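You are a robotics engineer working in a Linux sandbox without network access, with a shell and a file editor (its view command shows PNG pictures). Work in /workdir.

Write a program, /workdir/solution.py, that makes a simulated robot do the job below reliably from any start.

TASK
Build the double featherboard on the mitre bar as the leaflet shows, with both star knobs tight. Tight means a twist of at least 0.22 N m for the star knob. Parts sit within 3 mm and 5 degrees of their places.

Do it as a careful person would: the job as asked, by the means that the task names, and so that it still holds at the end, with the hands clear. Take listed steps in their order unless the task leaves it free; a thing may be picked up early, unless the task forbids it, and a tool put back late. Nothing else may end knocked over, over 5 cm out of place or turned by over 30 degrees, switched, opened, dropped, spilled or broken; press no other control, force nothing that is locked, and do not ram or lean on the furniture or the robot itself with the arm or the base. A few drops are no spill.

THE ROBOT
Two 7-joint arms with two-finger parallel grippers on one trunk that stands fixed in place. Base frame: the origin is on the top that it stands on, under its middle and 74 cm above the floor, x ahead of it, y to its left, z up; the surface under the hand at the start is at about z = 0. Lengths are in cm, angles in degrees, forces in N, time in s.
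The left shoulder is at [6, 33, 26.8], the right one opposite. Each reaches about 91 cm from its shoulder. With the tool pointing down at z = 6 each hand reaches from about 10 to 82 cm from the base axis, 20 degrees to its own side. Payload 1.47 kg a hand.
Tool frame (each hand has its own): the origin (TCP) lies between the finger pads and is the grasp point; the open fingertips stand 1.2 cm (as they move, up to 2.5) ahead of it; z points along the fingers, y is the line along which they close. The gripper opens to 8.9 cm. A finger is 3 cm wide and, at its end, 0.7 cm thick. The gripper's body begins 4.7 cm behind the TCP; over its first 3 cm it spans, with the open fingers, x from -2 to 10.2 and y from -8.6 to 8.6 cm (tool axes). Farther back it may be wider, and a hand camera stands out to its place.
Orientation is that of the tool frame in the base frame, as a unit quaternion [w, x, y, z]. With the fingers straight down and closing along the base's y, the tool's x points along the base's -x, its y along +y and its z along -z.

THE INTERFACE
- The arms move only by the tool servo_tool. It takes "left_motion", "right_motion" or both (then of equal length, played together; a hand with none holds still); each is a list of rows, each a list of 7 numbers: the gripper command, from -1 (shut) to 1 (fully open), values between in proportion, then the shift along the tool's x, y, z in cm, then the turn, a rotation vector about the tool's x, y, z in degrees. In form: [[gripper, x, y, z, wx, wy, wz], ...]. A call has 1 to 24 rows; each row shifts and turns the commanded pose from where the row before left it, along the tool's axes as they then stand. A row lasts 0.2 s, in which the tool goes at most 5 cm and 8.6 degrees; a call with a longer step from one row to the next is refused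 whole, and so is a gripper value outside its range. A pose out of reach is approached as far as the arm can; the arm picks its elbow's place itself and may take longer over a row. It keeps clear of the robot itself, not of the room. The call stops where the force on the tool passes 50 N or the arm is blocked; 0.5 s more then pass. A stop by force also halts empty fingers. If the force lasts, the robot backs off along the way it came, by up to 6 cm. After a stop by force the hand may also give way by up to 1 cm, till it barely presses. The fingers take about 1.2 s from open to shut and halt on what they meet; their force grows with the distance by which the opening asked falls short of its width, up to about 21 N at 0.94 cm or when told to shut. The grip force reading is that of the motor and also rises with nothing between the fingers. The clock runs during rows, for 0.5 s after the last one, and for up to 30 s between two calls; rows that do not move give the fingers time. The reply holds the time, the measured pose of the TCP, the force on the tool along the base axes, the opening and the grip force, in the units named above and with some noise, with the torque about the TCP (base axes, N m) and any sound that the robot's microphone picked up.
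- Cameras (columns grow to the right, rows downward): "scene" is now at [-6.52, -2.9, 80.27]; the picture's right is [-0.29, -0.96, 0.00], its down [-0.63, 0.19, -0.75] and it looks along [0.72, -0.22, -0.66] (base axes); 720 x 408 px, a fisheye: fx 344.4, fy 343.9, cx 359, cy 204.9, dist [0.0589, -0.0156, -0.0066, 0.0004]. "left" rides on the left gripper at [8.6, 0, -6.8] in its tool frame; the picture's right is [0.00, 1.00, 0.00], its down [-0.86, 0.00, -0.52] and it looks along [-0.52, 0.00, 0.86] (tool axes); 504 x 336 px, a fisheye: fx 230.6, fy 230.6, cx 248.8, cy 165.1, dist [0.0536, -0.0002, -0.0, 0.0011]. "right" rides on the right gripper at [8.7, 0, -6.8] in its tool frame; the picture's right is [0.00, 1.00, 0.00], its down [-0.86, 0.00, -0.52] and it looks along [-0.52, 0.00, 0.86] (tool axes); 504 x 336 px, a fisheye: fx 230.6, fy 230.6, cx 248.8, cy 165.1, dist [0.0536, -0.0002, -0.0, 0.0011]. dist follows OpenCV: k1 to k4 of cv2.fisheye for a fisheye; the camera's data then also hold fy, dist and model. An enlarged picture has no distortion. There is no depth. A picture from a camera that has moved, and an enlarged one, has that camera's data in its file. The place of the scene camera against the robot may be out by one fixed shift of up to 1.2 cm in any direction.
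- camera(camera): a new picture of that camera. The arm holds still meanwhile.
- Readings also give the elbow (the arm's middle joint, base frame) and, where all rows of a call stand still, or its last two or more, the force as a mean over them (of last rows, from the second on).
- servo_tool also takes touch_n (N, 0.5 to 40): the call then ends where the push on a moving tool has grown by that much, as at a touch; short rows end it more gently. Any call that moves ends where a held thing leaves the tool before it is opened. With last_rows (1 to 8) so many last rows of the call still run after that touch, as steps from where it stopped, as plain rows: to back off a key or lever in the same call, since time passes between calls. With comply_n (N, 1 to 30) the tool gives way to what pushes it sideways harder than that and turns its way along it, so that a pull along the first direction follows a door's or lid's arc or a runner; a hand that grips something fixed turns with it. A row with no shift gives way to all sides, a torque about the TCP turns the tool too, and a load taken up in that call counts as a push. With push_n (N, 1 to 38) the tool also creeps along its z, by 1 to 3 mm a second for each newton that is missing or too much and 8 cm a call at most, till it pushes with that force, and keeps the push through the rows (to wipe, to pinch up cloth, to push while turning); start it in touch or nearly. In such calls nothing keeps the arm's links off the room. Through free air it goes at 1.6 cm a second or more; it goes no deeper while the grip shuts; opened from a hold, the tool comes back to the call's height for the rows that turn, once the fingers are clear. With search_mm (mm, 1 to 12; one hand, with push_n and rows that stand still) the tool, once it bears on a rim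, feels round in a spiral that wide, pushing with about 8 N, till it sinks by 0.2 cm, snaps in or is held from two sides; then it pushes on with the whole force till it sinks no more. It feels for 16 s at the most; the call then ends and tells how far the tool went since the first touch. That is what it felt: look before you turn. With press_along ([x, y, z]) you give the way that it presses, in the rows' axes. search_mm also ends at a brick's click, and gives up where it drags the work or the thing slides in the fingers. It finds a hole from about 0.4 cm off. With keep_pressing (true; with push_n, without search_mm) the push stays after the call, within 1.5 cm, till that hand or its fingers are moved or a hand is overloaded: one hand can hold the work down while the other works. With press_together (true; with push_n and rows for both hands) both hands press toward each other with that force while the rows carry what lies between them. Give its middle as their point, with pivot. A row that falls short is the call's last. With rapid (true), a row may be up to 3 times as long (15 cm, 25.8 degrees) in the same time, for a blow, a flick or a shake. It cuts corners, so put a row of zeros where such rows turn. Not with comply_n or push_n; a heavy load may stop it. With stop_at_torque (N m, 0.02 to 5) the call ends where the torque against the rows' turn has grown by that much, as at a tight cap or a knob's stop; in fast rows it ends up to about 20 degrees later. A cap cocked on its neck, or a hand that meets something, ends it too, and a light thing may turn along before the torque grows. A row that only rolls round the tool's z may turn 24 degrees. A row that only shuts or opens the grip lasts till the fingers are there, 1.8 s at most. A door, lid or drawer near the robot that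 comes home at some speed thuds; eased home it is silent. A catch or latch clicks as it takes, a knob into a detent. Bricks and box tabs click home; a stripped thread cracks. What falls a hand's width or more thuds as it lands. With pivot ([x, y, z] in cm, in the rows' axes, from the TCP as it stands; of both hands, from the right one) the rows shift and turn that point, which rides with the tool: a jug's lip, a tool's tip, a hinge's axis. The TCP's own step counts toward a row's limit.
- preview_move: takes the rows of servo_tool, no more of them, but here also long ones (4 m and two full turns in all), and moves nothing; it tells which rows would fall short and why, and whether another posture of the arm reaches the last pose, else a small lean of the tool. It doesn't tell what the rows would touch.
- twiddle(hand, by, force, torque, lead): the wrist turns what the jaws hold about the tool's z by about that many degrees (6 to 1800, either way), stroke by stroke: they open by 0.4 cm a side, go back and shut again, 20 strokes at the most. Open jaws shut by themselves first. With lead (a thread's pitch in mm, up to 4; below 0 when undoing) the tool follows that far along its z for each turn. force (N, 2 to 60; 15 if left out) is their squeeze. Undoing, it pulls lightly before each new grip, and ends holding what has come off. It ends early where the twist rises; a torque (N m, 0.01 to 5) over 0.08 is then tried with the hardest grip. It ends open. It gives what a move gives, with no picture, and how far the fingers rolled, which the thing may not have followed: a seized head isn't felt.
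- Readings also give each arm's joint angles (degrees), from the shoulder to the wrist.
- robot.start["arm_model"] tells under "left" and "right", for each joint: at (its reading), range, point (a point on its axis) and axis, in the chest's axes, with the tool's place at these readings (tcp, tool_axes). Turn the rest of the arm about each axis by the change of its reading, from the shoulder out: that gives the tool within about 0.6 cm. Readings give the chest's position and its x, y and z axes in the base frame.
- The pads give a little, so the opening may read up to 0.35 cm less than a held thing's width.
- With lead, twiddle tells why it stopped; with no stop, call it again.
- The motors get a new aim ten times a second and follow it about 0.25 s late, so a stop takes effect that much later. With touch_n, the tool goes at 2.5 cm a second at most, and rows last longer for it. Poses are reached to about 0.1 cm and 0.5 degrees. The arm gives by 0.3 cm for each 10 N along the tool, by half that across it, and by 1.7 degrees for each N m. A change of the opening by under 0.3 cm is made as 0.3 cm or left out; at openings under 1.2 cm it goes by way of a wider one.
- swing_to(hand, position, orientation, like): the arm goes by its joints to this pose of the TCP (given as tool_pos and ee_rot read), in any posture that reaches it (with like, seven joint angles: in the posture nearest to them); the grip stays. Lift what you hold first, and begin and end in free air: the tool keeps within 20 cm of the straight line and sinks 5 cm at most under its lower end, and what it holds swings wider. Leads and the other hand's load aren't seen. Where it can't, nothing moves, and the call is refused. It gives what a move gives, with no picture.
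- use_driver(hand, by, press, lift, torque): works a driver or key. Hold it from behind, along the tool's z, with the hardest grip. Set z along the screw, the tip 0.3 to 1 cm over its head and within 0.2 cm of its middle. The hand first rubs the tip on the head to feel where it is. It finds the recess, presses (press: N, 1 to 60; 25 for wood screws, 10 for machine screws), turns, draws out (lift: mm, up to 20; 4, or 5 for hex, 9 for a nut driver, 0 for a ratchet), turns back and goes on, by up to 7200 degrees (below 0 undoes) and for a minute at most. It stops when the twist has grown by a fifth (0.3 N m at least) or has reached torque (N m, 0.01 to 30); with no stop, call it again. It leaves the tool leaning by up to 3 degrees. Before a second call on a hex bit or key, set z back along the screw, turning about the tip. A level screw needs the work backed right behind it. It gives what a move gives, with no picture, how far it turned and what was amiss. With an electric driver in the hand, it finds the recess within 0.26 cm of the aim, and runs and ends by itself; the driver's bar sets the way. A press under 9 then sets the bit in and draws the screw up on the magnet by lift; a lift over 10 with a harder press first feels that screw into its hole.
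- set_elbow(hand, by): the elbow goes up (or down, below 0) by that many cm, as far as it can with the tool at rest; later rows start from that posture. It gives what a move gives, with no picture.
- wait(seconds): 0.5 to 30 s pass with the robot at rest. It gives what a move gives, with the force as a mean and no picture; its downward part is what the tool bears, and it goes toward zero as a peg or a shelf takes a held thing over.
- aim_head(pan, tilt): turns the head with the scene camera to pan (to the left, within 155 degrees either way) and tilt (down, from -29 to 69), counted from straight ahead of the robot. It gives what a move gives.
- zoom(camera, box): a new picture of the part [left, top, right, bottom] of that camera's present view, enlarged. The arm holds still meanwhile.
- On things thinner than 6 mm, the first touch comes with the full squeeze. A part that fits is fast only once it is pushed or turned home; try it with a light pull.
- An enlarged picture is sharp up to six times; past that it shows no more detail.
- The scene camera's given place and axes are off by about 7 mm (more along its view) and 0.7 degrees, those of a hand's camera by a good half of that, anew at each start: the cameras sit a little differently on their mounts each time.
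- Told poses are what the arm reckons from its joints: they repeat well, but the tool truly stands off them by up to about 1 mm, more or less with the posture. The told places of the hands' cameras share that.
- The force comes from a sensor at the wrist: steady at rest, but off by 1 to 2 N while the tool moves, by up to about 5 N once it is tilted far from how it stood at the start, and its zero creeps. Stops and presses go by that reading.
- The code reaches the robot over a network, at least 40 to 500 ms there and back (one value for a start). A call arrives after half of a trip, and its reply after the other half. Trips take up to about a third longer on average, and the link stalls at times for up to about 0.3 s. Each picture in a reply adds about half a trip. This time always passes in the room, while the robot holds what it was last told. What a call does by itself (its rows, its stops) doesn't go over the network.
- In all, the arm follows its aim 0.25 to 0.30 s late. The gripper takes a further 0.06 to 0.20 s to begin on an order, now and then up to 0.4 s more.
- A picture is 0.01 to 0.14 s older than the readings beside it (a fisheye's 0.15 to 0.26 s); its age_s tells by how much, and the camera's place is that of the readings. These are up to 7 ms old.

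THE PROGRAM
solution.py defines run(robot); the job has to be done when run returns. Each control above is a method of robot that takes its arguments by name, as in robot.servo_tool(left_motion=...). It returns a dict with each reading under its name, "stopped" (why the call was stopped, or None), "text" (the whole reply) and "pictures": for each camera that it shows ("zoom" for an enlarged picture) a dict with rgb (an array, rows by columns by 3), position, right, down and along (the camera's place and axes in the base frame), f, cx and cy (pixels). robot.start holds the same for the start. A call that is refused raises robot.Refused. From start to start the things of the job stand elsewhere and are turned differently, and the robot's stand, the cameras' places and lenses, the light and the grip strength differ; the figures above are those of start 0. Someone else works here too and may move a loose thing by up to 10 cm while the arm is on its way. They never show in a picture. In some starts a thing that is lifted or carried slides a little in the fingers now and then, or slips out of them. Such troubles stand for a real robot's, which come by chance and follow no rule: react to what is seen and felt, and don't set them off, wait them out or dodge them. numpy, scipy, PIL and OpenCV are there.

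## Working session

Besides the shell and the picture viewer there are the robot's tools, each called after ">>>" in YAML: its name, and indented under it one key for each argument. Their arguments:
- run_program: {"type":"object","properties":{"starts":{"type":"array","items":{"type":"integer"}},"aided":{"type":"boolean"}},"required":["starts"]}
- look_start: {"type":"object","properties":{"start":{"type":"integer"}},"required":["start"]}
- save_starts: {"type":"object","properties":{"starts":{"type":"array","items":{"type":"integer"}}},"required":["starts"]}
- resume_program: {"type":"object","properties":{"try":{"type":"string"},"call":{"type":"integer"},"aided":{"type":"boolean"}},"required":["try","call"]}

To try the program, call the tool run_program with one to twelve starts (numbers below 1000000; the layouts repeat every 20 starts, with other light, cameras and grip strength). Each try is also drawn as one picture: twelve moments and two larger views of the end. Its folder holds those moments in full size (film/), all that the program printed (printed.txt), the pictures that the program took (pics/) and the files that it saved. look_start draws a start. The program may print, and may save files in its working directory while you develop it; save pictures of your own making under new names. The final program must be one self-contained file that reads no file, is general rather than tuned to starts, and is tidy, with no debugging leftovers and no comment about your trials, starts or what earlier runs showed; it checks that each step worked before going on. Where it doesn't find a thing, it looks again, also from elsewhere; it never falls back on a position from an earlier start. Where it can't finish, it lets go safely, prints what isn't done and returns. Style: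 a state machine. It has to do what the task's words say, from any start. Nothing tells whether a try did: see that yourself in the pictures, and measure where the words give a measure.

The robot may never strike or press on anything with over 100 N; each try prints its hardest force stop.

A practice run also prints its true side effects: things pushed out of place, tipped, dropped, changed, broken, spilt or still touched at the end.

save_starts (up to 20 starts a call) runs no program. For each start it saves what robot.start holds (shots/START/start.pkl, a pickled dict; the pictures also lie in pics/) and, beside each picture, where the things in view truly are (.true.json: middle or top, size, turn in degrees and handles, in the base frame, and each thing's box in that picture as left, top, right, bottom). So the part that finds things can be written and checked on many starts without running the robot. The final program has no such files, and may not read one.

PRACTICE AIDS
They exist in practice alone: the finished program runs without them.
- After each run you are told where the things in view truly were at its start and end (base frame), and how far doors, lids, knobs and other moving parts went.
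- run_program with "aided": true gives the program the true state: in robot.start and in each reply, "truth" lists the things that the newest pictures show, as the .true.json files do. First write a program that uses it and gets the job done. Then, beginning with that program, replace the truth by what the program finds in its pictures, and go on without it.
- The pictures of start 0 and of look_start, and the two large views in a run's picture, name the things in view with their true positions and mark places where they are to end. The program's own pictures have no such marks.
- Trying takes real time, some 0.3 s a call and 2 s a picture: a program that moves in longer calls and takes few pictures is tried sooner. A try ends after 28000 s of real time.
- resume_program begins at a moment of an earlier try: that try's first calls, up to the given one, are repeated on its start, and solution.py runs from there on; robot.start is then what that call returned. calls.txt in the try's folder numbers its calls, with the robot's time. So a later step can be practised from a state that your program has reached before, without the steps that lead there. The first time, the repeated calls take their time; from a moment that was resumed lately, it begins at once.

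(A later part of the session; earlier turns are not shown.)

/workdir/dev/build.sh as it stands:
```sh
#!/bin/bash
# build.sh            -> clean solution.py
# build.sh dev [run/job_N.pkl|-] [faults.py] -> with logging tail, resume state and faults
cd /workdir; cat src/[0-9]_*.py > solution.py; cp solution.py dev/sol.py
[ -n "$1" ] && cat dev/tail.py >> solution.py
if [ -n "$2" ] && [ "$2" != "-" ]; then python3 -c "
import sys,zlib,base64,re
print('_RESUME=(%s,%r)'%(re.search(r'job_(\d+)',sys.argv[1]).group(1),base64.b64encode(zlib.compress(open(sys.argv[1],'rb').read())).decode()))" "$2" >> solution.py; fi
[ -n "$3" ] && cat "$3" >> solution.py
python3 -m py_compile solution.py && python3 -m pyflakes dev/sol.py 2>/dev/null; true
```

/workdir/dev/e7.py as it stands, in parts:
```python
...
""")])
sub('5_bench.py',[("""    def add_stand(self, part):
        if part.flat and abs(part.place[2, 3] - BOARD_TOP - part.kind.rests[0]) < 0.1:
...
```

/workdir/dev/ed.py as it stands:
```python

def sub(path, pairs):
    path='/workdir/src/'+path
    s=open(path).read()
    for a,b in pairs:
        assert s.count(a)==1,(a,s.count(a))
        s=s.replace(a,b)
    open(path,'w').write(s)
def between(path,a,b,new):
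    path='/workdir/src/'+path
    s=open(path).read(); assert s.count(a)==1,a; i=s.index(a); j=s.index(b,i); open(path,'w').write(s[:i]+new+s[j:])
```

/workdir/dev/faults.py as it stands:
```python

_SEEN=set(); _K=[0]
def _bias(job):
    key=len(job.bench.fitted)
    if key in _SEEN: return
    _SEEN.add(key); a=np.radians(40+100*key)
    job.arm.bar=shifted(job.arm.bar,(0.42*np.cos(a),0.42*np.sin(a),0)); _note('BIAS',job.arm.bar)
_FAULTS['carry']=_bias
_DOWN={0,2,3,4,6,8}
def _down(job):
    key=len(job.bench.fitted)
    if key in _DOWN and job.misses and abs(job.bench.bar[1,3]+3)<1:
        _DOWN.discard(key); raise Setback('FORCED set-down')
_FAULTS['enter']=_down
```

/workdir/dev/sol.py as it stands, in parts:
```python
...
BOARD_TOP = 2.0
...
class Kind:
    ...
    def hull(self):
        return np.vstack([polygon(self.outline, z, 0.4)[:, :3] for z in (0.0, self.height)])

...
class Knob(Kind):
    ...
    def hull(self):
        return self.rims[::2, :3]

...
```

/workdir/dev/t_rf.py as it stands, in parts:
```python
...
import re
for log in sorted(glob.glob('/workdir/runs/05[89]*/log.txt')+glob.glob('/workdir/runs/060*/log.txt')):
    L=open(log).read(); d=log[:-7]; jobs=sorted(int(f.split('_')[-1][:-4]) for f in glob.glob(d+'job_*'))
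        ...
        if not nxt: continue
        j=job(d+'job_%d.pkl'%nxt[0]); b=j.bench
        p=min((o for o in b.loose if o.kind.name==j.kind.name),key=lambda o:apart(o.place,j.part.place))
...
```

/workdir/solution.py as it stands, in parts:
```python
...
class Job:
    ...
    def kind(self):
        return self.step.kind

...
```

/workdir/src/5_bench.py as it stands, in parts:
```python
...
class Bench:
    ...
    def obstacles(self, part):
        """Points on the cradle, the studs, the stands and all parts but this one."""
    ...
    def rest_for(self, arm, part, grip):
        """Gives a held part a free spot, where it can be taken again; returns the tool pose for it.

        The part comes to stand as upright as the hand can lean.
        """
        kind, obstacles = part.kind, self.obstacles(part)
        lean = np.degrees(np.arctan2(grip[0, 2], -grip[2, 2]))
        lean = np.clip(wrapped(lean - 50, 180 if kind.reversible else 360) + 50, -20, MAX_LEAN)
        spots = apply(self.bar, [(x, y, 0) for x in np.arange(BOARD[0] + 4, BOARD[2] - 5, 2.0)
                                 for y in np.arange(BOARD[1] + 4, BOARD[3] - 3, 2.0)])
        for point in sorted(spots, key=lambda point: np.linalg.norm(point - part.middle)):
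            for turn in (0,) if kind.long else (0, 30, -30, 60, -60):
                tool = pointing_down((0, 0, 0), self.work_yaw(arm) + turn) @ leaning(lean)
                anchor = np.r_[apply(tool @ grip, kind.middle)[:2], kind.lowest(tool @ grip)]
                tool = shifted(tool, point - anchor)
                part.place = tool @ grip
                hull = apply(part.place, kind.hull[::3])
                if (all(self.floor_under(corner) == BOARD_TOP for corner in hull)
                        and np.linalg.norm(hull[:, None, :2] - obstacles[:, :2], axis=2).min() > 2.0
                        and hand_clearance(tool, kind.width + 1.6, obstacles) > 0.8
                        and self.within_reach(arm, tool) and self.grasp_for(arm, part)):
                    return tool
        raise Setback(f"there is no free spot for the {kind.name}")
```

View /workdir/runs/062_start7711/film.png

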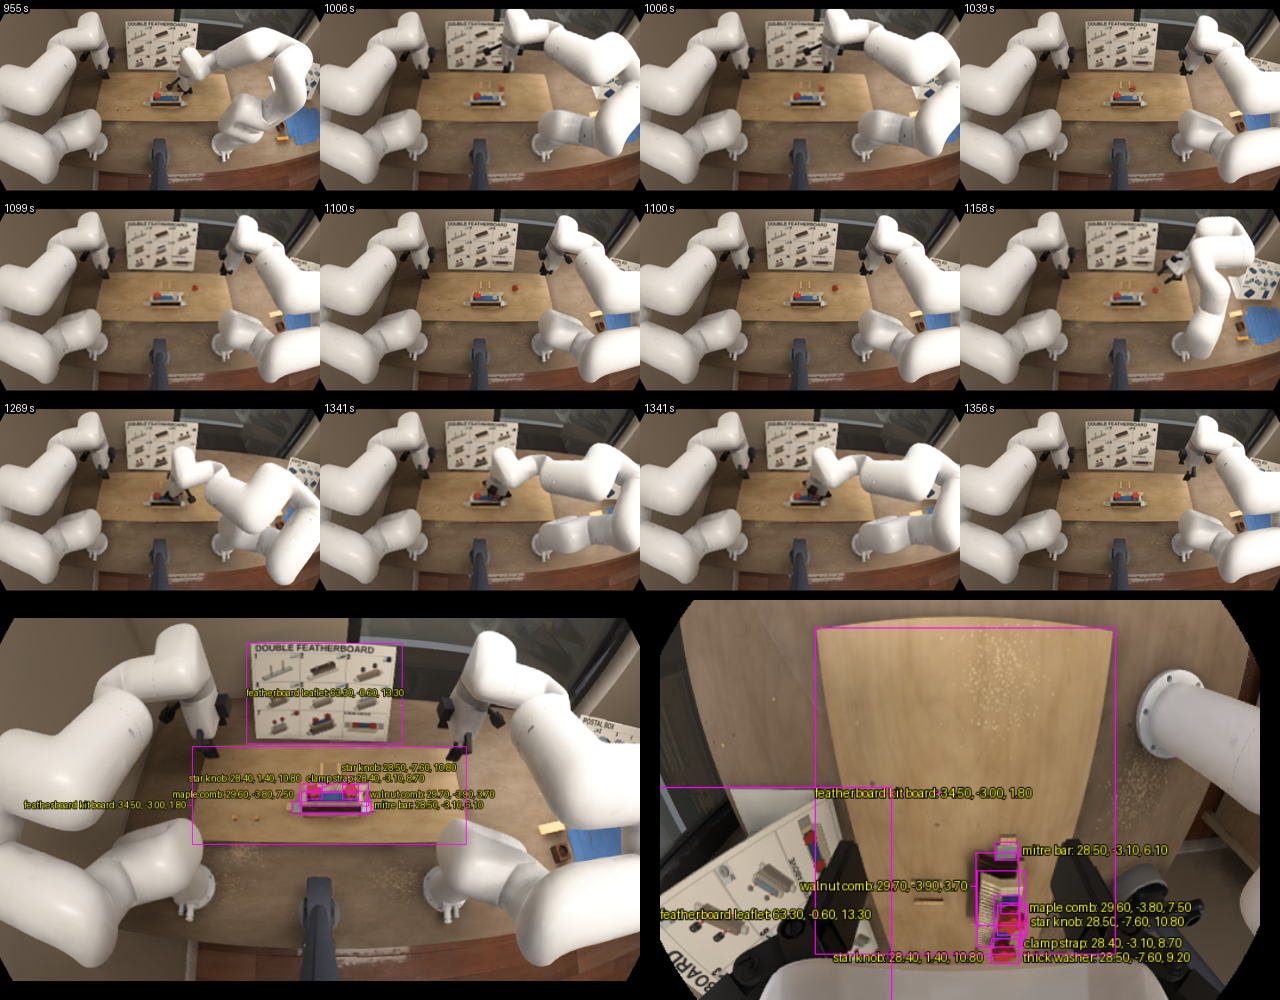

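```bash
cd /workdir/dev; python3 - <<'EOF'
from ed import sub
sub('5_bench.py',[("""        kind, obstacles = part.kind, self.obstacles(part)
        lean =""","""        kind, obstacles = part.kind, self.obstacles(part)
        berths = 2.0 + np.maximum(obstacles[:, 2] - BOARD_TOP - 1.0, 0)    # the hand widens upward
        lean ="""),
("""np.linalg.norm(hull[:, None, :2] - obstacles[:, :2], axis=2).min() > 2.0""",
"""np.all(np.linalg.norm(hull[:, None, :2] - obstacles[:, :2], axis=2) > berths)""")])
EOF
./build.sh; cd /workdir/dev; sed -i "s#05\[89\]\*#0[345][0-9]*#" t_rf.py; sed -i "s#j=job(d+'job_%d.pkl'%nxt\[0\]); b=j.bench#try: j=job(d+'job_%d.pkl'%nxt[0]); b=j.bench; j.grip[0]; j.kind\n        except Exception: continue#" t_rf.py; timeout 570 python3 t_rf.py 2>&1 | cut -c1-150
```

```text
star k<38.54 -13.38 4.38|-89.6 52.1 43.2> m1.00 t1.00 <-1.05 -0.00 0.45|23.3 6.4 148.5>
<42.52 -13.27 5.53|-48.3 48.2 80.3> star k<42.52 -13.36 4.40|-89.7 52.0 43.3> m1.00 t1.00 100.12202268944593 0.7216472625732422
star k<37.82 -8.74 3.63|-67.1 68.2 67.3> m0.61 t1.24
[<37.88 -10.59 6.05|-0.0 -0.0 -180.0> [0.00 1.00 0.00]]
[<37.88 -4.09 6.05|0.0 -0.0 0.0> [-0.00 -1.00 0.00]]
030_start0/ thick  <36.40 -6.95 4.04|-0.3 -0.1 -150.1> <42.42 -6.96 4.04|-0.3 -0.1 -120.1> 0.8
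034_start5203/ thick  <36.90 -2.10 3.97|-12.2 -3.3 -149.7> <42.13 -2.20 3.97|-2.5 -9.1 -30.0> 0.8
035_start5225/ walnut <42.50 18.26 3.96|-3.7 -3.7 -90.1> <42.50 18.26 3.96|-3.7 -3.7 -90.1> 0.2
040_start109/ walnut <42.48 14.09 4.22|0.1 0.1 -90.1> <42.48 14.09 4.22|0.1 0.1 -90.1> 0.2
040_start109/ spacer <22.51 10.05 4.77|-0.3 -0.1 -150.1> <22.51 10.05 4.77|-0.3 -0.1 -150.1> 0.6
040_start109/ maple  <38.51 -19.90 4.23|-0.1 0.1 89.9> <40.51 -19.89 4.23|-0.1 0.1 89.9> 0.2
040_start109/ clamp  <36.53 -15.90 4.15|0.4 -0.4 89.9> <42.53 -15.89 4.15|0.4 -0.4 89.9> 0.3
040_start109/ thick  <36.51 9.13 4.12|-0.2 -0.2 -90.1> <36.51 11.13 4.12|-0.2 -0.2 -90.1> 0.6
040_start109/ star k <36.45 3.99 5.13|-0.7 0.4 119.9> <42.44 6.00 5.13|-0.7 0.4 119.9> 1.7
040_start6317/ walnut <42.56 13.92 4.31|0.1 0.1 -90.6> <42.56 13.92 4.31|0.1 0.1 -90.6> 0.2
040_start6317/ spacer <22.68 9.66 4.79|-0.8 -0.2 -150.6> <22.68 9.66 4.79|-0.8 -0.2 -150.6> 0.6
040_start6317/ maple  <38.95 -20.17 4.42|-0.5 0.5 89.4> <40.95 -20.15 4.42|-0.5 0.5 89.4> 0.2
040_start6317/ clamp  <36.90 -16.13 4.09|0.4 -0.4 89.4> <42.90 -16.07 4.09|0.4 -0.4 89.4> 0.3
041_start109/ walnut <42.49 14.05 4.24|0.3 0.3 -90.0> <42.49 14.05 4.24|0.3 0.3 -90.0> 0.2
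041_start109/ spacer <22.54 10.04 4.79|-0.6 -0.2 -150.0> <22.54 10.04 4.79|-0.6 -0.2 -150.0> 0.6
041_start109/ maple  <38.51 -19.98 4.21|-0.0 0.0 90.0> <40.51 -19.97 4.21|-0.0 0.0 90.0> 0.2
041_start109/ clamp  <36.52 -15.98 4.08|0.4 -0.4 90.0> <42.52 -17.98 4.08|0.4 -0.4 90.0> 0.4
041_start109/ thick  <36.52 9.16 4.05|-0.1 -0.1 -90.0> <38.52 9.16 4.05|-0.1 -0.1 -90.0> 0.6
041_start109/ star k <36.49 3.99 5.08|-0.3 0.2 120.0> <42.49 5.99 5.08|-0.3 0.2 120.0> 2.0
041_start6317/ walnut <42.52 14.00 4.21|0.0 0.0 -90.8> <42.52 14.00 4.21|0.0 0.0 -90.8> 0.2
041_start6317/ spacer <22.65 9.68 4.73|-0.6 -0.2 -150.8> <22.65 9.68 4.73|-0.6 -0.2 -150.8> 0.6
041_start6317/ maple  <38.98 -20.08 4.35|-0.4 0.4 89.2> <39.01 -22.08 4.35|-0.4 0.4 89.2> 0.2
041_start6317/ thick  <36.62 8.95 3.91|0.0 0.0 -90.8> <36.59 10.95 3.91|0.0 0.0 -90.8> 0.6
041_start6317/ star k <36.60 3.89 5.15|-0.9 0.5 119.2> <42.57 5.97 5.15|-0.9 0.5 119.2> 1.9
043_start7416/ spacer <38.39 8.59 4.75|48.4 48.2 -80.6> <38.41 4.59 4.75|48.4 48.2 -80.6> 0.6
045_start7400/ walnut <38.47 17.53 4.23|7.5 7.5 -89.8> there is no free spot for the walnut comb 2.2
046_start7408/ maple  <46.61 1.81 4.32|-0.2 -0.2 -90.0> <44.61 5.82 4.32|-0.2 -0.2 -90.0> 0.2
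048_start7410/ maple  <40.46 17.95 4.29|-0.1 -0.1 -90.0> <40.46 17.95 4.29|-0.1 -0.1 -90.0> 0.2
048_start7411/ maple  <40.46 17.92 4.32|0.1 0.1 -90.0> <40.46 17.92 4.32|0.1 0.1 -90.0> 0.2
048_start7414/ walnut <42.48 5.53 4.27|-6.0 -6.0 -89.8> <42.48 7.53 4.27|-6.0 -6.0 -89.8> 0.2
048_start7416/ maple  <40.39 12.97 4.31|0.0 0.0 -90.2> <42.39 12.97 4.31|0.0 0.0 -90.2> 0.2
048_start7423/ maple  <44.52 20.50 4.28|-0.0 -0.0 -89.9> <44.52 22.50 4.28|-0.0 -0.0 -89.9> 0.2
048_start7434/ maple  <40.45 7.97 4.30|0.0 0.0 -90.0> <40.45 7.97 4.30|0.0 0.0 -90.0> 0.2
050_start7405/ walnut <40.48 15.53 4.28|-7.3 -7.3 -89.9> <40.48 15.53 4.28|-7.3 -7.3 -89.9> 0.2
051_start7500/ walnut <40.56 15.73 4.32|-0.1 -0.1 -90.0> <40.56 17.73 4.32|-0.1 -0.1 -90.0> 0.2
051_start7501/ maple  <44.48 15.99 4.26|-0.0 -0.0 -90.1> <44.48 17.99 4.26|-0.0 -0.0 -90.1> 0.2
051_start7502/ walnut <40.55 12.75 4.32|7.5 7.5 -89.8> <42.55 12.75 4.32|7.5 7.5 -89.8> 0.2
051_start7502/ maple  <40.58 17.96 4.28|-0.3 -0.3 -90.0> <42.58 17.96 4.28|-0.3 -0.3 -90.0> 0.2
051_start7503/ walnut <40.46 20.82 4.32|-0.2 -0.2 -90.0> <40.46 22.82 4.32|-0.2 -0.2 -90.0> 0.2
051_start7504/ star k <40.53 -11.02 5.54|-48.2 48.3 80.2> <42.53 -11.01 5.54|-48.2 48.3 80.2> 0.3
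051_start7504/ star k <40.53 -13.02 4.80|-46.6 46.7 80.9> <42.53 -13.02 4.80|-46.6 46.7 80.9> 0.4
051_start7507/ star k <42.53 2.75 5.56|-48.2 48.3 80.2> <42.52 4.75 5.56|-48.2 48.3 80.2> 0.3
051_start7507/ star k <42.53 2.81 5.04|-48.2 48.3 80.2> <44.53 2.81 5.04|-48.2 48.3 80.2> 0.8
057_start7514/ spacer <43.67 11.14 4.66|63.8 36.8 -106.2> <43.67 3.14 4.66|63.8 36.8 -106.2> 2.0
058_start7600/ walnut <44.52 13.99 4.32|0.1 0.1 -90.0> <44.52 15.99 4.32|0.1 0.1 -90.0> 0.2
058_start7605/ walnut <40.51 17.41 4.37|-0.2 -0.2 -90.0> <42.51 17.41 4.37|-0.2 -0.2 -90.0> 0.2
058_start7605/ spacer <35.27 18.38 4.75|32.3 56.0 -53.8> <35.27 18.38 4.75|32.3 56.0 -53.8> 0.2
058_start7608/ star k <37.06 -20.05 4.93|-32.3 56.0 53.8> <42.46 -20.21 4.93|-48.3 48.2 80.3> 1.5
058_start7614/ star k <42.47 -5.30 5.00|-48.2 48.3 80.3> <42.47 -5.30 5.00|-48.2 48.3 80.3> 2.4
058_start7616/ spacer <37.21 8.23 4.64|32.4 56.0 -53.9> <23.21 8.21 4.64|32.4 56.0 -53.9> 0.5
058_start7616/ star k <37.74 -15.68 5.21|-2.6 9.8 29.8> <42.55 -16.36 5.21|-7.9 7.9 89.7> 1.5
058_start7616/ star k <38.55 -18.23 5.49|-48.2 48.3 80.2> <42.55 -18.23 5.49|-48.2 48.3 80.2> 0.7
058_start7616/ star k <38.55 -18.17 4.81|-48.2 48.3 80.2> <42.55 -18.17 4.81|-48.2 48.3 80.2> 0.8
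058_start7634/ star k <42.57 -21.27 4.87|-48.2 48.3 80.2> <42.57 -21.27 4.87|-48.2 48.3 80.2> 0.3
058_start7634/ star k <40.57 -21.25 5.45|-48.2 48.3 80.2> <42.57 -21.24 5.45|-48.2 48.3 80.2> 0.2
058_start7634/ star k <40.57 -21.20 4.85|-48.2 48.3 80.2> <42.57 -21.20 4.85|-48.2 48.3 80.2> 0.4
058_start7654/ star k <37.06 3.06 4.87|32.4 56.0 -54.0> <37.06 3.06 4.87|32.4 56.0 -54.0> 0.4
059_start7700/ star k <37.12 -15.95 4.79|-32.3 56.0 53.8> <42.53 -12.11 4.79|-48.2 48.3 80.3> 3.4
059_start7708/ star k <40.50 -16.12 5.61|-48.2 48.3 80.2> <42.50 -16.11 5.61|-48.2 48.3 80.2> 0.3
059_start7708/ star k <38.51 -18.08 4.84|-48.2 48.3 80.2> <42.51 -18.07 4.84|-48.2 48.3 80.2> 0.8
059_start7708/ star k <40.50 -16.21 5.52|-48.2 48.3 80.2> <42.50 -16.20 5.52|-48.2 48.3 80.2> 0.2
059_start7708/ star k <40.51 -18.03 4.75|-46.4 46.5 80.9> <42.51 -18.03 4.75|-46.4 46.5 80.9> 0.4
060_start7705/ star k <31.14 -16.06 5.45|-32.3 56.0 53.7> <27.59 -17.62 5.45|-16.2 60.5 26.9> 1.6
060_start7705/ star k <35.16 -14.09 4.87|-32.3 56.0 53.7> <42.52 -12.25 4.87|-48.2 48.3 80.2> 3.4
060_start7706/ star k <22.97 13.04 4.78|30.3 52.2 -54.9> <36.97 13.10 4.78|30.3 52.2 -54.9> 3.5
060_start7706/ star k <25.75 -20.56 5.42|-16.1 60.5 26.8> <25.75 -20.56 5.42|-16.1 60.5 26.8> 0.3
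060_start7706/ star k <25.63 -20.50 5.02|-16.1 60.5 26.8> <23.63 -20.50 5.02|-16.1 60.5 26.8> 4.1
060_start7711/ star k <36.95 -12.76 5.90|0.7 -1.3 60.0> <42.51 -12.87 5.90|1.1 -1.1 90.0> 1.4
060_start7711/ star k <38.52 -13.27 5.53|-48.3 48.2 80.3> <42.52 -13.27 5.53|-48.3 48.2 80.3> 0.8
060_start7716/ star k <35.20 -24.15 4.88|-32.4 56.0 53.8> <42.54 -22.33 4.88|-48.3 48.2 80.3> 3.6
```

```bash
cd /workdir/dev; python3 - <<'EOF'
from ed import sub
sub('5_bench.py',[("""        berths = 2.0 + np.maximum(obstacles[:, 2] - BOARD_TOP - 1.0, 0)    # the hand widens upward
""","""        tallness = np.maximum(obstacles[:, 2] - BOARD_TOP - 1.0, 0)
        berths = 2.0 if kind.long else 2.0 + tallness    # a round part may topple and need the hand any way
""")])
EOF
./build.sh; cd /workdir/dev; sed -i "s#0\[345\]\[0-9\]\*#04[58]*#; s#+glob.glob('/workdir/runs/060\*/log.txt')##" t_rf.py; timeout 570 python3 t_rf.py 2>&1 | cut -c1-150; awk 'length>110' ../solution.py
```

```text
star k<38.54 -13.38 4.38|-89.6 52.1 43.2> m1.00 t1.00 <-1.05 -0.00 0.45|23.3 6.4 148.5>
<42.52 -13.27 5.53|-48.3 48.2 80.3> star k<42.52 -13.36 4.40|-89.7 52.0 43.3> m1.00 t1.00 100.12202268944593 0.8141775131225586
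star k<37.82 -8.74 3.63|-67.1 68.2 67.3> m0.61 t1.24
[<37.88 -10.59 6.05|-0.0 -0.0 -180.0> [0.00 1.00 0.00]]
[<37.88 -4.09 6.05|0.0 -0.0 0.0> [-0.00 -1.00 0.00]]
045_start7400/ walnut <38.47 17.53 4.23|7.5 7.5 -89.8> <38.47 17.53 4.23|7.5 7.5 -89.8> 0.3
048_start7410/ maple  <40.46 17.95 4.29|-0.1 -0.1 -90.0> <40.46 17.95 4.29|-0.1 -0.1 -90.0> 0.2
048_start7411/ maple  <40.46 17.92 4.32|0.1 0.1 -90.0> <40.46 17.92 4.32|0.1 0.1 -90.0> 0.2
048_start7414/ walnut <42.48 5.53 4.27|-6.0 -6.0 -89.8> <42.48 5.53 4.27|-6.0 -6.0 -89.8> 0.2
048_start7416/ maple  <40.39 12.97 4.31|0.0 0.0 -90.2> <40.39 12.97 4.31|0.0 0.0 -90.2> 0.2
048_start7423/ maple  <44.52 20.50 4.28|-0.0 -0.0 -89.9> <44.52 20.50 4.28|-0.0 -0.0 -89.9> 0.2
048_start7434/ maple  <40.45 7.97 4.30|0.0 0.0 -90.0> <40.45 7.97 4.30|0.0 0.0 -90.0> 0.2
```

```bash
cd /workdir; rm -rf old/src_berth; cp -r src old/src_berth; dev/build.sh dev - dev/fslip2.py
```

```text
(no output)
```

>>> run_program:
  starts: [7800,7802,7803,7807,7808,7810,7814,7817]
  aided: true

```text
start 7800: the program ran to its end; ended at 1111 s after 568 calls; force stops 0; side effects: none; picture: runs/063_start7800/film.png
truly, at the start (base frame, cm): walnut comb middle [41.8, 26.3, 2.8], turned -86.0 degrees; maple comb middle [41.7, -22.9, 2.8], turned -93.0 degrees; clamp strap middle [40.5, 2.0, 3.2], turned -90.0 degrees; spacer middle [31.5, 22.0, 3.1], turned -90.0 degrees; thick washer middle [25.0, 22.0, 3.3], turned -90.0 degrees; spacer middle [31.5, 28.0, 3.1], turned -90.0 degrees; thick washer middle [25.0, 28.0, 3.3], turned -90.0 degrees; star knob middle [29.5, -18.0, 3.4], turned -90.0 degrees; star knob middle [29.5, -25.5, 3.4], turned -90.0 degrees; featherboard leaflet middle [63.6, 7.9, 13.3],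 turned -88.0 degrees; featherboard kit board middle [34.5, 2.0, 1.8], turned -90.0 degrees; mitre bar middle [28.5, 2.0, 6.1], turned -90.0 degrees
truly, at the end (base frame, cm): walnut comb middle [29.7, 1.2, 3.7], turned -89.0 degrees; maple comb middle [29.6, 1.1, 7.5], turned -89.0 degrees; clamp strap middle [28.4, 2.0, 8.7], turned -89.0 degrees; spacer middle [28.6, -2.5, 5.6], turned -89.0 degrees; thick washer middle [28.6, -2.6, 9.2], turned -89.0 degrees; spacer middle [28.4, 6.5, 5.6], turned -106.0 degrees; thick washer middle [28.4, 6.4, 9.2], turned -94.0 degrees; star knob middle [28.4, 6.4, 10.8], turned 105.0 degrees; star knob middle [28.6, -2.6, 10.8], turned 104.0 degrees; mitre bar middle [28.5, 1.9, 6.1], turned -89.0 degrees; featherboard kit board middle [34.5, 2.0, 1.8], turned -90.0 degrees; featherboard leaflet middle [63.6, 7.9, 13.3], turned -88.0 degrees
DROP 6.2 [('thick ', [28.5, -2.4, 9.3], -92.0, 0), ('thick ', [27.9, 11.6, 3.1], 99.0, 180)]
the thick washer slipped in the fingers or out of them
DROP 8.7 [('star k', [28.9, -0.2, 10.5], -90.0, 0), ('star k', [29.5, -25.5, 3.4], -90.0, 0)]
the star knob slipped in the fingers or out of them
the star knob does not lie as it seemed
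the star knob has moved
DROP 5.7 [('star k', [28.4, 6.4, 10.8], 105.0, 0), ('star k', [25.8, -12.0, 3.4], 27.0, 180)]
the star knob slipped in the fingers or out of them
the star knob has moved
the star knob does not sit in the fingers as it was taken
the star knob has to be stood up
the star knob has to be stood up
the featherboard is built
max left elbow y 33.49

start 7802: the program ran to its end; ended at 1553 s after 705 calls; force stops 1, the hardest at 50 N; side effects: none; picture: runs/063_start7802/film.png
truly, at the start (base frame, cm): walnut comb middle [41.7, 21.3, 2.8], turned -86.0 degrees; maple comb middle [41.7, -27.8, 2.8], turned -93.0 degrees; clamp strap middle [40.5, -3.0, 3.2], turned -90.0 degrees; spacer middle [31.5, 17.0, 3.1], turned -90.0 degrees; thick washer middle [25.0, 17.0, 3.3], turned -90.0 degrees; spacer middle [31.5, 23.0, 3.1], turned -90.0 degrees; thick washer middle [25.0, 23.0, 3.3], turned -90.0 degrees; star knob middle [29.5, -23.0, 3.4], turned -90.0 degrees; star knob middle [29.5, -30.5, 3.4], turned -90.0 degrees; mitre bar middle [28.5, -3.0, 6.1], turned -90.0 degrees; featherboard kit board middle [34.5, -3.0, 1.8], turned -90.0 degrees; featherboard leaflet middle [62.9, -11.4, 13.3], turned -91.0 degrees
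truly, at the end (base frame, cm): walnut comb middle [29.7, -3.8, 3.7], turned -89.0 degrees; maple comb middle [29.7, -3.8, 7.5], turned -89.0 degrees; clamp strap middle [28.4, -3.0, 8.7], turned -89.0 degrees; spacer middle [28.5, -7.5, 5.6], turned -90.0 degrees; thick washer middle [28.5, -7.5, 9.2], turned -90.0 degrees; spacer middle [28.4, 1.5, 5.6], turned -90.0 degrees; thick washer middle [28.4, 1.5, 9.2], turned 50.0 degrees; star knob middle [28.4, 1.4, 10.8], turned 106.0 degrees; star knob middle [28.6, -7.6, 10.8], turned -76.0 degrees; mitre bar middle [28.5, -3.1, 6.1], turned -89.0 degrees; featherboard kit board middle [34.5, -3.0, 1.8], turned -90.0 degrees; featherboard leaflet middle [62.9, -11.4, 13.3], turned -91.0 degrees
DROP 6.5 [('clamp ', [33.8, -3.0, 2.4], -89.0, 0)]
the clamp strap slipped in the fingers or out of them
the fingers had no room at the clamp strap
the fingers had no room at the clamp strap
DROP 6.3 [('thick ', [28.4, -7.5, 9.3], -91.0, 0), ('thick ', [27.6, 8.0, 3.0], 91.0, 174)]
the thick washer slipped in the fingers or out of them
the fingers did not get hold of the thick washer
the fingers did not get hold of the thick washer
the fingers did not get hold of the thick washer
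the fingers did not get hold of the thick washer
the fingers did not get hold of the thick washer
the fingers did not get hold of the thick washer
the fingers did not get hold of the thick washer
the fingers did not get hold of the thick washer
the thick washer does not lie as it seemed
the thick washer has moved
DROP 6.1 [('star k', [28.4, 1.5, 10.8], 106.0, 0), ('star k', [32.3, -14.1, 3.7], 179.0, 90)]
the star knob slipped in the fingers or out of them
the star knob has moved
the star knob has to be stood up
the featherboard is built
max left elbow y 33.19

start 7803: the program ran to its end; ended at 1206 s after 543 calls; force stops 0; side effects: none; picture: runs/063_start7803/film.png
truly, at the start (base frame, cm): walnut comb middle [41.7, 31.3, 2.8], turned -86.0 degrees; maple comb middle [41.7, -17.8, 2.8], turned -93.0 degrees; clamp strap middle [40.5, 7.0, 3.2], turned -90.0 degrees; spacer middle [31.5, 27.0, 3.1], turned -90.0 degrees; thick washer middle [25.0, 27.0, 3.3], turned -90.0 degrees; spacer middle [31.5, 33.0, 3.1], turned -90.0 degrees; thick washer middle [25.0, 33.0, 3.3], turned -90.0 degrees; star knob middle [29.5, -13.0, 3.4], turned -90.0 degrees; star knob middle [29.5, -20.5, 3.4], turned -90.0 degrees; mitre bar middle [28.5, 7.0, 6.1], turned -90.0 degrees; featherboard kit board middle [34.5, 7.0, 1.8], turned -90.0 degrees; featherboard leaflet middle [62.8, 8.6, 13.3], turned -90.0 degrees
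truly, at the end (base frame, cm): walnut comb middle [29.7, 6.2, 3.7], turned -89.0 degrees; maple comb middle [29.6, 6.1, 7.5], turned -89.0 degrees; clamp strap middle [28.4, 6.9, 8.7], turned -89.0 degrees; spacer middle [28.5, 2.5, 5.6], turned -89.0 degrees; thick washer middle [28.6, 2.5, 9.2], turned 57.0 degrees; spacer middle [28.4, 11.5, 5.6], turned -117.0 degrees; thick washer middle [28.4, 11.5, 9.2], turned -67.0 degrees; star knob middle [28.4, 11.5, 10.8], turned 108.0 degrees; star knob middle [28.6, 2.5, 10.8], turned 163.0 degrees; mitre bar middle [28.5, 7.0, 6.1], turned -89.0 degrees; featherboard kit board middle [34.5, 7.0, 1.8], turned -90.0 degrees; featherboard leaflet middle [62.8, 8.6, 13.3], turned -90.0 degrees
DROP 2.8 [('spacer', [28.5, 2.6, 5.6], -90.0, 0), ('spacer', [28.8, 13.7, 5.6], -90.0, 0)]
the spacer slipped in the fingers or out of them
DROP 1.2 [('thick ', [28.2, 4.8, 9.3], 115.0, 180), ('thick ', [25.0, 33.0, 3.3], -90.0, 0)]
the thick washer slipped in the fingers or out of them
DROP 6.1 [('star k', [28.4, 11.4, 10.8], 107.0, 0), ('star k', [28.5, -10.6, 3.4], 115.0, 180)]
the star knob slipped in the fingers or out of them
the star knob has moved
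the star knob has to be stood up
the star knob has to be stood up
the featherboard is built
max left elbow y 33.2

start 7807: the program ran to its end; ended at 930 s after 441 calls; force stops 0; side effects: none; picture: runs/063_start7807/film.png
truly, at the start (base frame, cm): walnut comb middle [41.7, 21.3, 2.8], turned -86.0 degrees; maple comb middle [41.7, -27.8, 2.8], turned -93.0 degrees; clamp strap middle [40.5, -3.0, 3.2], turned -90.0 degrees; spacer middle [31.5, 17.0, 3.1], turned -90.0 degrees; thick washer middle [25.0, 17.0, 3.3], turned -90.0 degrees; spacer middle [31.5, 23.0, 3.1], turned -90.0 degrees; thick washer middle [25.0, 23.0, 3.3], turned -90.0 degrees; star knob middle [29.5, -23.0, 3.4], turned -90.0 degrees; star knob middle [29.5, -30.5, 3.4], turned -90.0 degrees; mitre bar middle [28.5, -3.0, 6.1], turned -90.0 degrees; featherboard kit board middle [34.5, -3.0, 1.8], turned -90.0 degrees; featherboard leaflet middle [64.0, -2.0, 13.3], turned -91.0 degrees
truly, at the end (base frame, cm): walnut comb middle [29.7, -3.8, 3.7], turned -89.0 degrees; maple comb middle [29.6, -3.7, 7.5], turned -89.0 degrees; clamp strap middle [28.4, -3.0, 8.7], turned -89.0 degrees; spacer middle [28.5, -7.5, 5.6], turned -90.0 degrees; thick washer middle [28.5, -7.5, 9.2], turned -111.0 degrees; spacer middle [28.4, 1.5, 5.6], turned -67.0 degrees; thick washer middle [28.4, 1.5, 9.2], turned -68.0 degrees; star knob middle [28.4, 1.5, 10.8], turned 105.0 degrees; star knob middle [28.6, -7.5, 10.8], turned 103.0 degrees; mitre bar middle [28.5, -3.0, 6.1], turned -89.0 degrees; featherboard kit board middle [34.5, -3.0, 1.8], turned -90.0 degrees; featherboard leaflet middle [64.0, -2.0, 13.3], turned -91.0 degrees
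DROP 2.9 [('spacer', [28.4, -7.5, 5.6], -90.0, 0), ('spacer', [29.1, 3.1, 5.6], -72.0, 0)]
the spacer slipped in the fingers or out of them
DROP 0.0 [('maple ', [29.7, -3.8, 7.5], -90.0, 4)]
the maple comb slipped in the fingers or out of them
DROP 1.7 [('thick ', [28.2, -6.3, 9.8], -94.0, 29), ('thick ', [25.0, 23.0, 3.3], -90.0, 0)]
the thick washer slipped in the fingers or out of them
the featherboard is built
max left elbow y 33.3

start 7808: the program ran to its end; ended at 1048 s after 528 calls; force stops 0; side effects: none; picture: runs/063_start7808/film.png
truly, at the start (base frame, cm): walnut comb middle [41.7, 16.3, 2.8], turned -86.0 degrees; maple comb middle [41.7, -32.8, 2.8], turned -93.0 degrees; clamp strap middle [40.5, -8.0, 3.2], turned -90.0 degrees; spacer middle [31.5, 12.0, 3.1], turned -90.0 degrees; thick washer middle [25.0, 12.0, 3.3], turned -90.0 degrees; spacer middle [31.5, 18.0, 3.1], turned -90.0 degrees; thick washer middle [25.0, 18.0, 3.3], turned -90.0 degrees; star knob middle [29.5, -28.0, 3.4], turned -90.0 degrees; star knob middle [29.5, -35.5, 3.4], turned -90.0 degrees; featherboard leaflet middle [63.1, -6.7, 13.3], turned -86.0 degrees; featherboard kit board middle [34.5, -8.0, 1.8], turned -90.0 degrees; mitre bar middle [28.5, -8.0, 6.1], turned -90.0 degrees
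truly, at the end (base frame, cm): walnut comb middle [29.7, -8.8, 3.7], turned -89.0 degrees; maple comb middle [29.6, -8.8, 7.5], turned -90.0 degrees; clamp strap middle [28.5, -8.0, 8.7], turned -89.0 degrees; spacer middle [28.5, -12.6, 5.6], turned -89.0 degrees; thick washer middle [28.6, -12.6, 9.2], turned -91.0 degrees; spacer middle [28.5, -3.6, 5.6], turned -100.0 degrees; thick washer middle [28.4, -3.6, 9.2], turned -90.0 degrees; star knob middle [28.4, -3.6, 10.8], turned 105.0 degrees; star knob middle [28.5, -12.6, 10.8], turned -76.0 degrees; mitre bar middle [28.5, -8.1, 6.1], turned -89.0 degrees; featherboard kit board middle [34.5, -8.0, 1.8], turned -90.0 degrees; featherboard leaflet middle [63.1, -6.7, 13.3], turned -86.0 degrees
DROP 1.6 [('clamp ', [30.2, -7.8, 8.7], -90.0, 6)]
the clamp strap slipped in the fingers or out of them
DROP 7.3 [('star k', [28.8, -10.0, 10.5], -90.0, 0), ('star k', [29.5, -35.5, 3.4], -90.0, 0)]
the star knob slipped in the fingers or out of them
DROP 6.5 [('star k', [28.4, -3.6, 10.8], 105.0, 0), ('star k', [33.5, -22.9, 3.4], 161.0, 180)]
the star knob slipped in the fingers or out of them
the star knob has moved
the star knob has to be stood up
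the star knob has to be stood up
the featherboard is built
max left elbow y 32.6

start 7810: the program ran to its end; ended at 1410 s after 567 calls; force stops 0; side effects: none; picture: runs/063_start7810/film.png
truly, at the start (base frame, cm): walnut comb middle [41.7, 21.3, 2.8], turned -86.0 degrees; maple comb middle [41.7, -27.8, 2.8], turned -93.0 degrees; clamp strap middle [40.5, -3.0, 3.2], turned -90.0 degrees; spacer middle [31.5, 17.0, 3.1], turned -90.0 degrees; thick washer middle [25.0, 17.0, 3.3], turned -90.0 degrees; spacer middle [31.5, 23.0, 3.1], turned -90.0 degrees; thick washer middle [25.0, 23.0, 3.3], turned -90.0 degrees; star knob middle [29.5, -23.0, 3.4], turned -90.0 degrees; star knob middle [29.5, -30.5, 3.4], turned -90.0 degrees; mitre bar middle [28.5, -3.0, 6.1], turned -90.0 degrees; featherboard kit board middle [34.5, -3.0, 1.8], turned -90.0 degrees; featherboard leaflet middle [64.2, -2.8, 13.3], turned -90.0 degrees
truly, at the end (base frame, cm): walnut comb middle [29.7, -3.8, 3.7], turned -89.0 degrees; maple comb middle [29.7, -3.8, 7.5], turned -89.0 degrees; clamp strap middle [28.5, -3.0, 8.7], turned -89.0 degrees; spacer middle [28.6, -7.5, 5.6], turned 75.0 degrees; thick washer middle [28.6, -7.5, 9.2], turned -156.0 degrees; spacer middle [28.5, 1.4, 5.6], turned -90.0 degrees; thick washer middle [28.4, 1.5, 9.2], turned -88.0 degrees; star knob middle [28.4, 1.5, 10.8], turned 106.0 degrees; star knob middle [28.6, -7.5, 10.8], turned 103.0 degrees; mitre bar middle [28.5, -3.0, 6.1], turned -89.0 degrees; featherboard kit board middle [34.5, -3.0, 1.8], turned -90.0 degrees; featherboard leaflet middle [64.2, -2.8, 13.3], turned -90.0 degrees
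DROP 1.4 [('spacer', [33.9, 9.7, 3.1], 43.0, 180), ('spacer', [31.5, 23.0, 3.1], -90.0, 0)]
the spacer slipped in the fingers or out of them
the spacer is no longer where it was
DROP 8.5 [('maple ', [37.6, -10.3, 3.6], -82.0, 160)]
the maple comb slipped in the fingers or out of them
the maple comb has moved
the fingers had no room at the maple comb
the maple comb lies upside down
DROP 4.2 [('thick ', [27.9, -3.4, 9.3], -90.0, 0), ('thick ', [25.0, 23.0, 3.3], -90.0, 0)]
the thick washer slipped in the fingers or out of them
the featherboard is built
max left elbow y 33.1

start 7814: the program ran to its end; ended at 1275 s after 577 calls; force stops 0; side effects: none; picture: runs/063_start7814/film.png
truly, at the start (base frame, cm): walnut comb middle [41.7, 11.3, 2.8], turned -86.0 degrees; maple comb middle [41.7, -37.8, 2.8], turned -93.0 degrees; clamp strap middle [40.5, -13.0, 3.2], turned -90.0 degrees; spacer middle [31.5, 7.0, 3.1], turned -90.0 degrees; thick washer middle [25.0, 7.0, 3.3], turned -90.0 degrees; spacer middle [31.5, 13.0, 3.1], turned -90.0 degrees; thick washer middle [25.0, 13.0, 3.3], turned -90.0 degrees; star knob middle [29.5, -33.0, 3.4], turned -90.0 degrees; star knob middle [29.5, -40.5, 3.4], turned -90.0 degrees; featherboard kit board middle [34.5, -13.0, 1.8], turned -90.0 degrees; mitre bar middle [28.5, -13.0, 6.1], turned -90.0 degrees; featherboard leaflet middle [63.4, -14.9, 13.3], turned -92.0 degrees
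truly, at the end (base frame, cm): walnut comb middle [29.6, -13.7, 3.7], turned -90.0 degrees; maple comb middle [29.6, -13.7, 7.5], turned -90.0 degrees; clamp strap middle [28.4, -13.0, 8.7], turned -90.0 degrees; spacer middle [28.5, -17.4, 5.6], turned -75.0 degrees; thick washer middle [28.5, -17.4, 9.2], turned -88.0 degrees; spacer middle [28.4, -8.4, 5.6], turned -89.0 degrees; thick washer middle [28.4, -8.4, 9.2], turned -89.0 degrees; star knob middle [28.4, -8.4, 10.8], turned 105.0 degrees; star knob middle [28.5, -17.4, 10.8], turned 103.0 degrees; mitre bar middle [28.5, -12.9, 6.1], turned -90.0 degrees; featherboard kit board middle [34.5, -13.0, 1.8], turned -90.0 degrees; featherboard leaflet middle [63.4, -14.9, 13.3], turned -92.0 degrees
DROP 4.9 [('walnut', [32.7, -9.9, 3.3], -92.0, 11)]
the walnut comb slipped in the fingers or out of them
DROP 5.6 [('spacer', [29.0, -12.8, 5.6], -90.0, 0), ('spacer', [31.5, 13.0, 3.1], -90.0, 0)]
the spacer slipped in the fingers or out of them
DROP 0.7 [('maple ', [35.2, -14.4, 3.9], -90.0, 153)]
the maple comb slipped in the fingers or out of them
the maple comb has moved
the fingers had no room at the maple comb
the fingers had no room at the maple comb
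the maple comb lies upside down
the featherboard is built
max left elbow y 32.11

start 7817: the program ran to its end; ended at 1348 s after 595 calls; force stops 0; side effects: none; picture: runs/063_start7817/film.png
truly, at the start (base frame, cm): walnut comb middle [41.8, 21.3, 2.8], turned -86.0 degrees; maple comb middle [41.7, -27.9, 2.8], turned -93.0 degrees; clamp strap middle [40.5, -3.0, 3.2], turned -90.0 degrees; spacer middle [31.5, 17.0, 3.1], turned -90.0 degrees; thick washer middle [25.0, 17.0, 3.3], turned -90.0 degrees; spacer middle [31.5, 23.0, 3.1], turned -90.0 degrees; thick washer middle [25.0, 23.0, 3.3], turned -90.0 degrees; star knob middle [29.5, -23.0, 3.4], turned -90.0 degrees; star knob middle [29.5, -30.5, 3.4], turned -90.0 degrees; featherboard leaflet middle [64.1, -9.7, 13.3], turned -90.0 degrees; featherboard kit board middle [34.5, -3.0, 1.8], turned -90.0 degrees; mitre bar middle [28.5, -3.0, 6.1], turned -90.0 degrees
truly, at the end (base frame, cm): walnut comb middle [29.7, -3.8, 3.7], turned -89.0 degrees; maple comb middle [29.7, -3.9, 7.5], turned -90.0 degrees; clamp strap middle [28.4, -3.1, 8.7], turned -89.0 degrees; spacer middle [28.6, -7.6, 5.6], turned -89.0 degrees; thick washer middle [28.6, -7.6, 9.2], turned -86.0 degrees; spacer middle [28.5, 1.4, 5.6], turned 38.0 degrees; thick washer middle [28.4, 1.4, 9.2], turned -90.0 degrees; star knob middle [28.4, 1.4, 10.8], turned 107.0 degrees; star knob middle [28.6, -7.6, 10.8], turned 44.0 degrees; mitre bar middle [28.5, -3.1, 6.1], turned -89.0 degrees; featherboard kit board middle [34.5, -3.0, 1.8], turned -90.0 degrees; featherboard leaflet middle [64.1, -9.7, 13.3], turned -90.0 degrees
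DROP 5.4 [('spacer', [28.9, -4.2, 5.6], -90.0, 0), ('spacer', [31.5, 23.0, 3.1], -90.0, 0)]
the spacer slipped in the fingers or out of them
DROP 2.8 [('spacer', [28.6, -7.5, 5.6], -90.0, 0), ('spacer', [29.7, 12.4, 3.2], 175.0, 90)]
the spacer slipped in the fingers or out of them
the spacer has moved
the spacer has to be stood up
the spacer does not lie as it seemed
the spacer has moved
DROP 6.6 [('star k', [28.5, 1.6, 10.8], 106.0, 0), ('star k', [29.0, -18.8, 3.4], 80.0, 180)]
the star knob slipped in the fingers or out of them
the star knob has moved
the star knob has to be stood up
the star knob has to be stood up
the featherboard is built
max left elbow y 33.09
```

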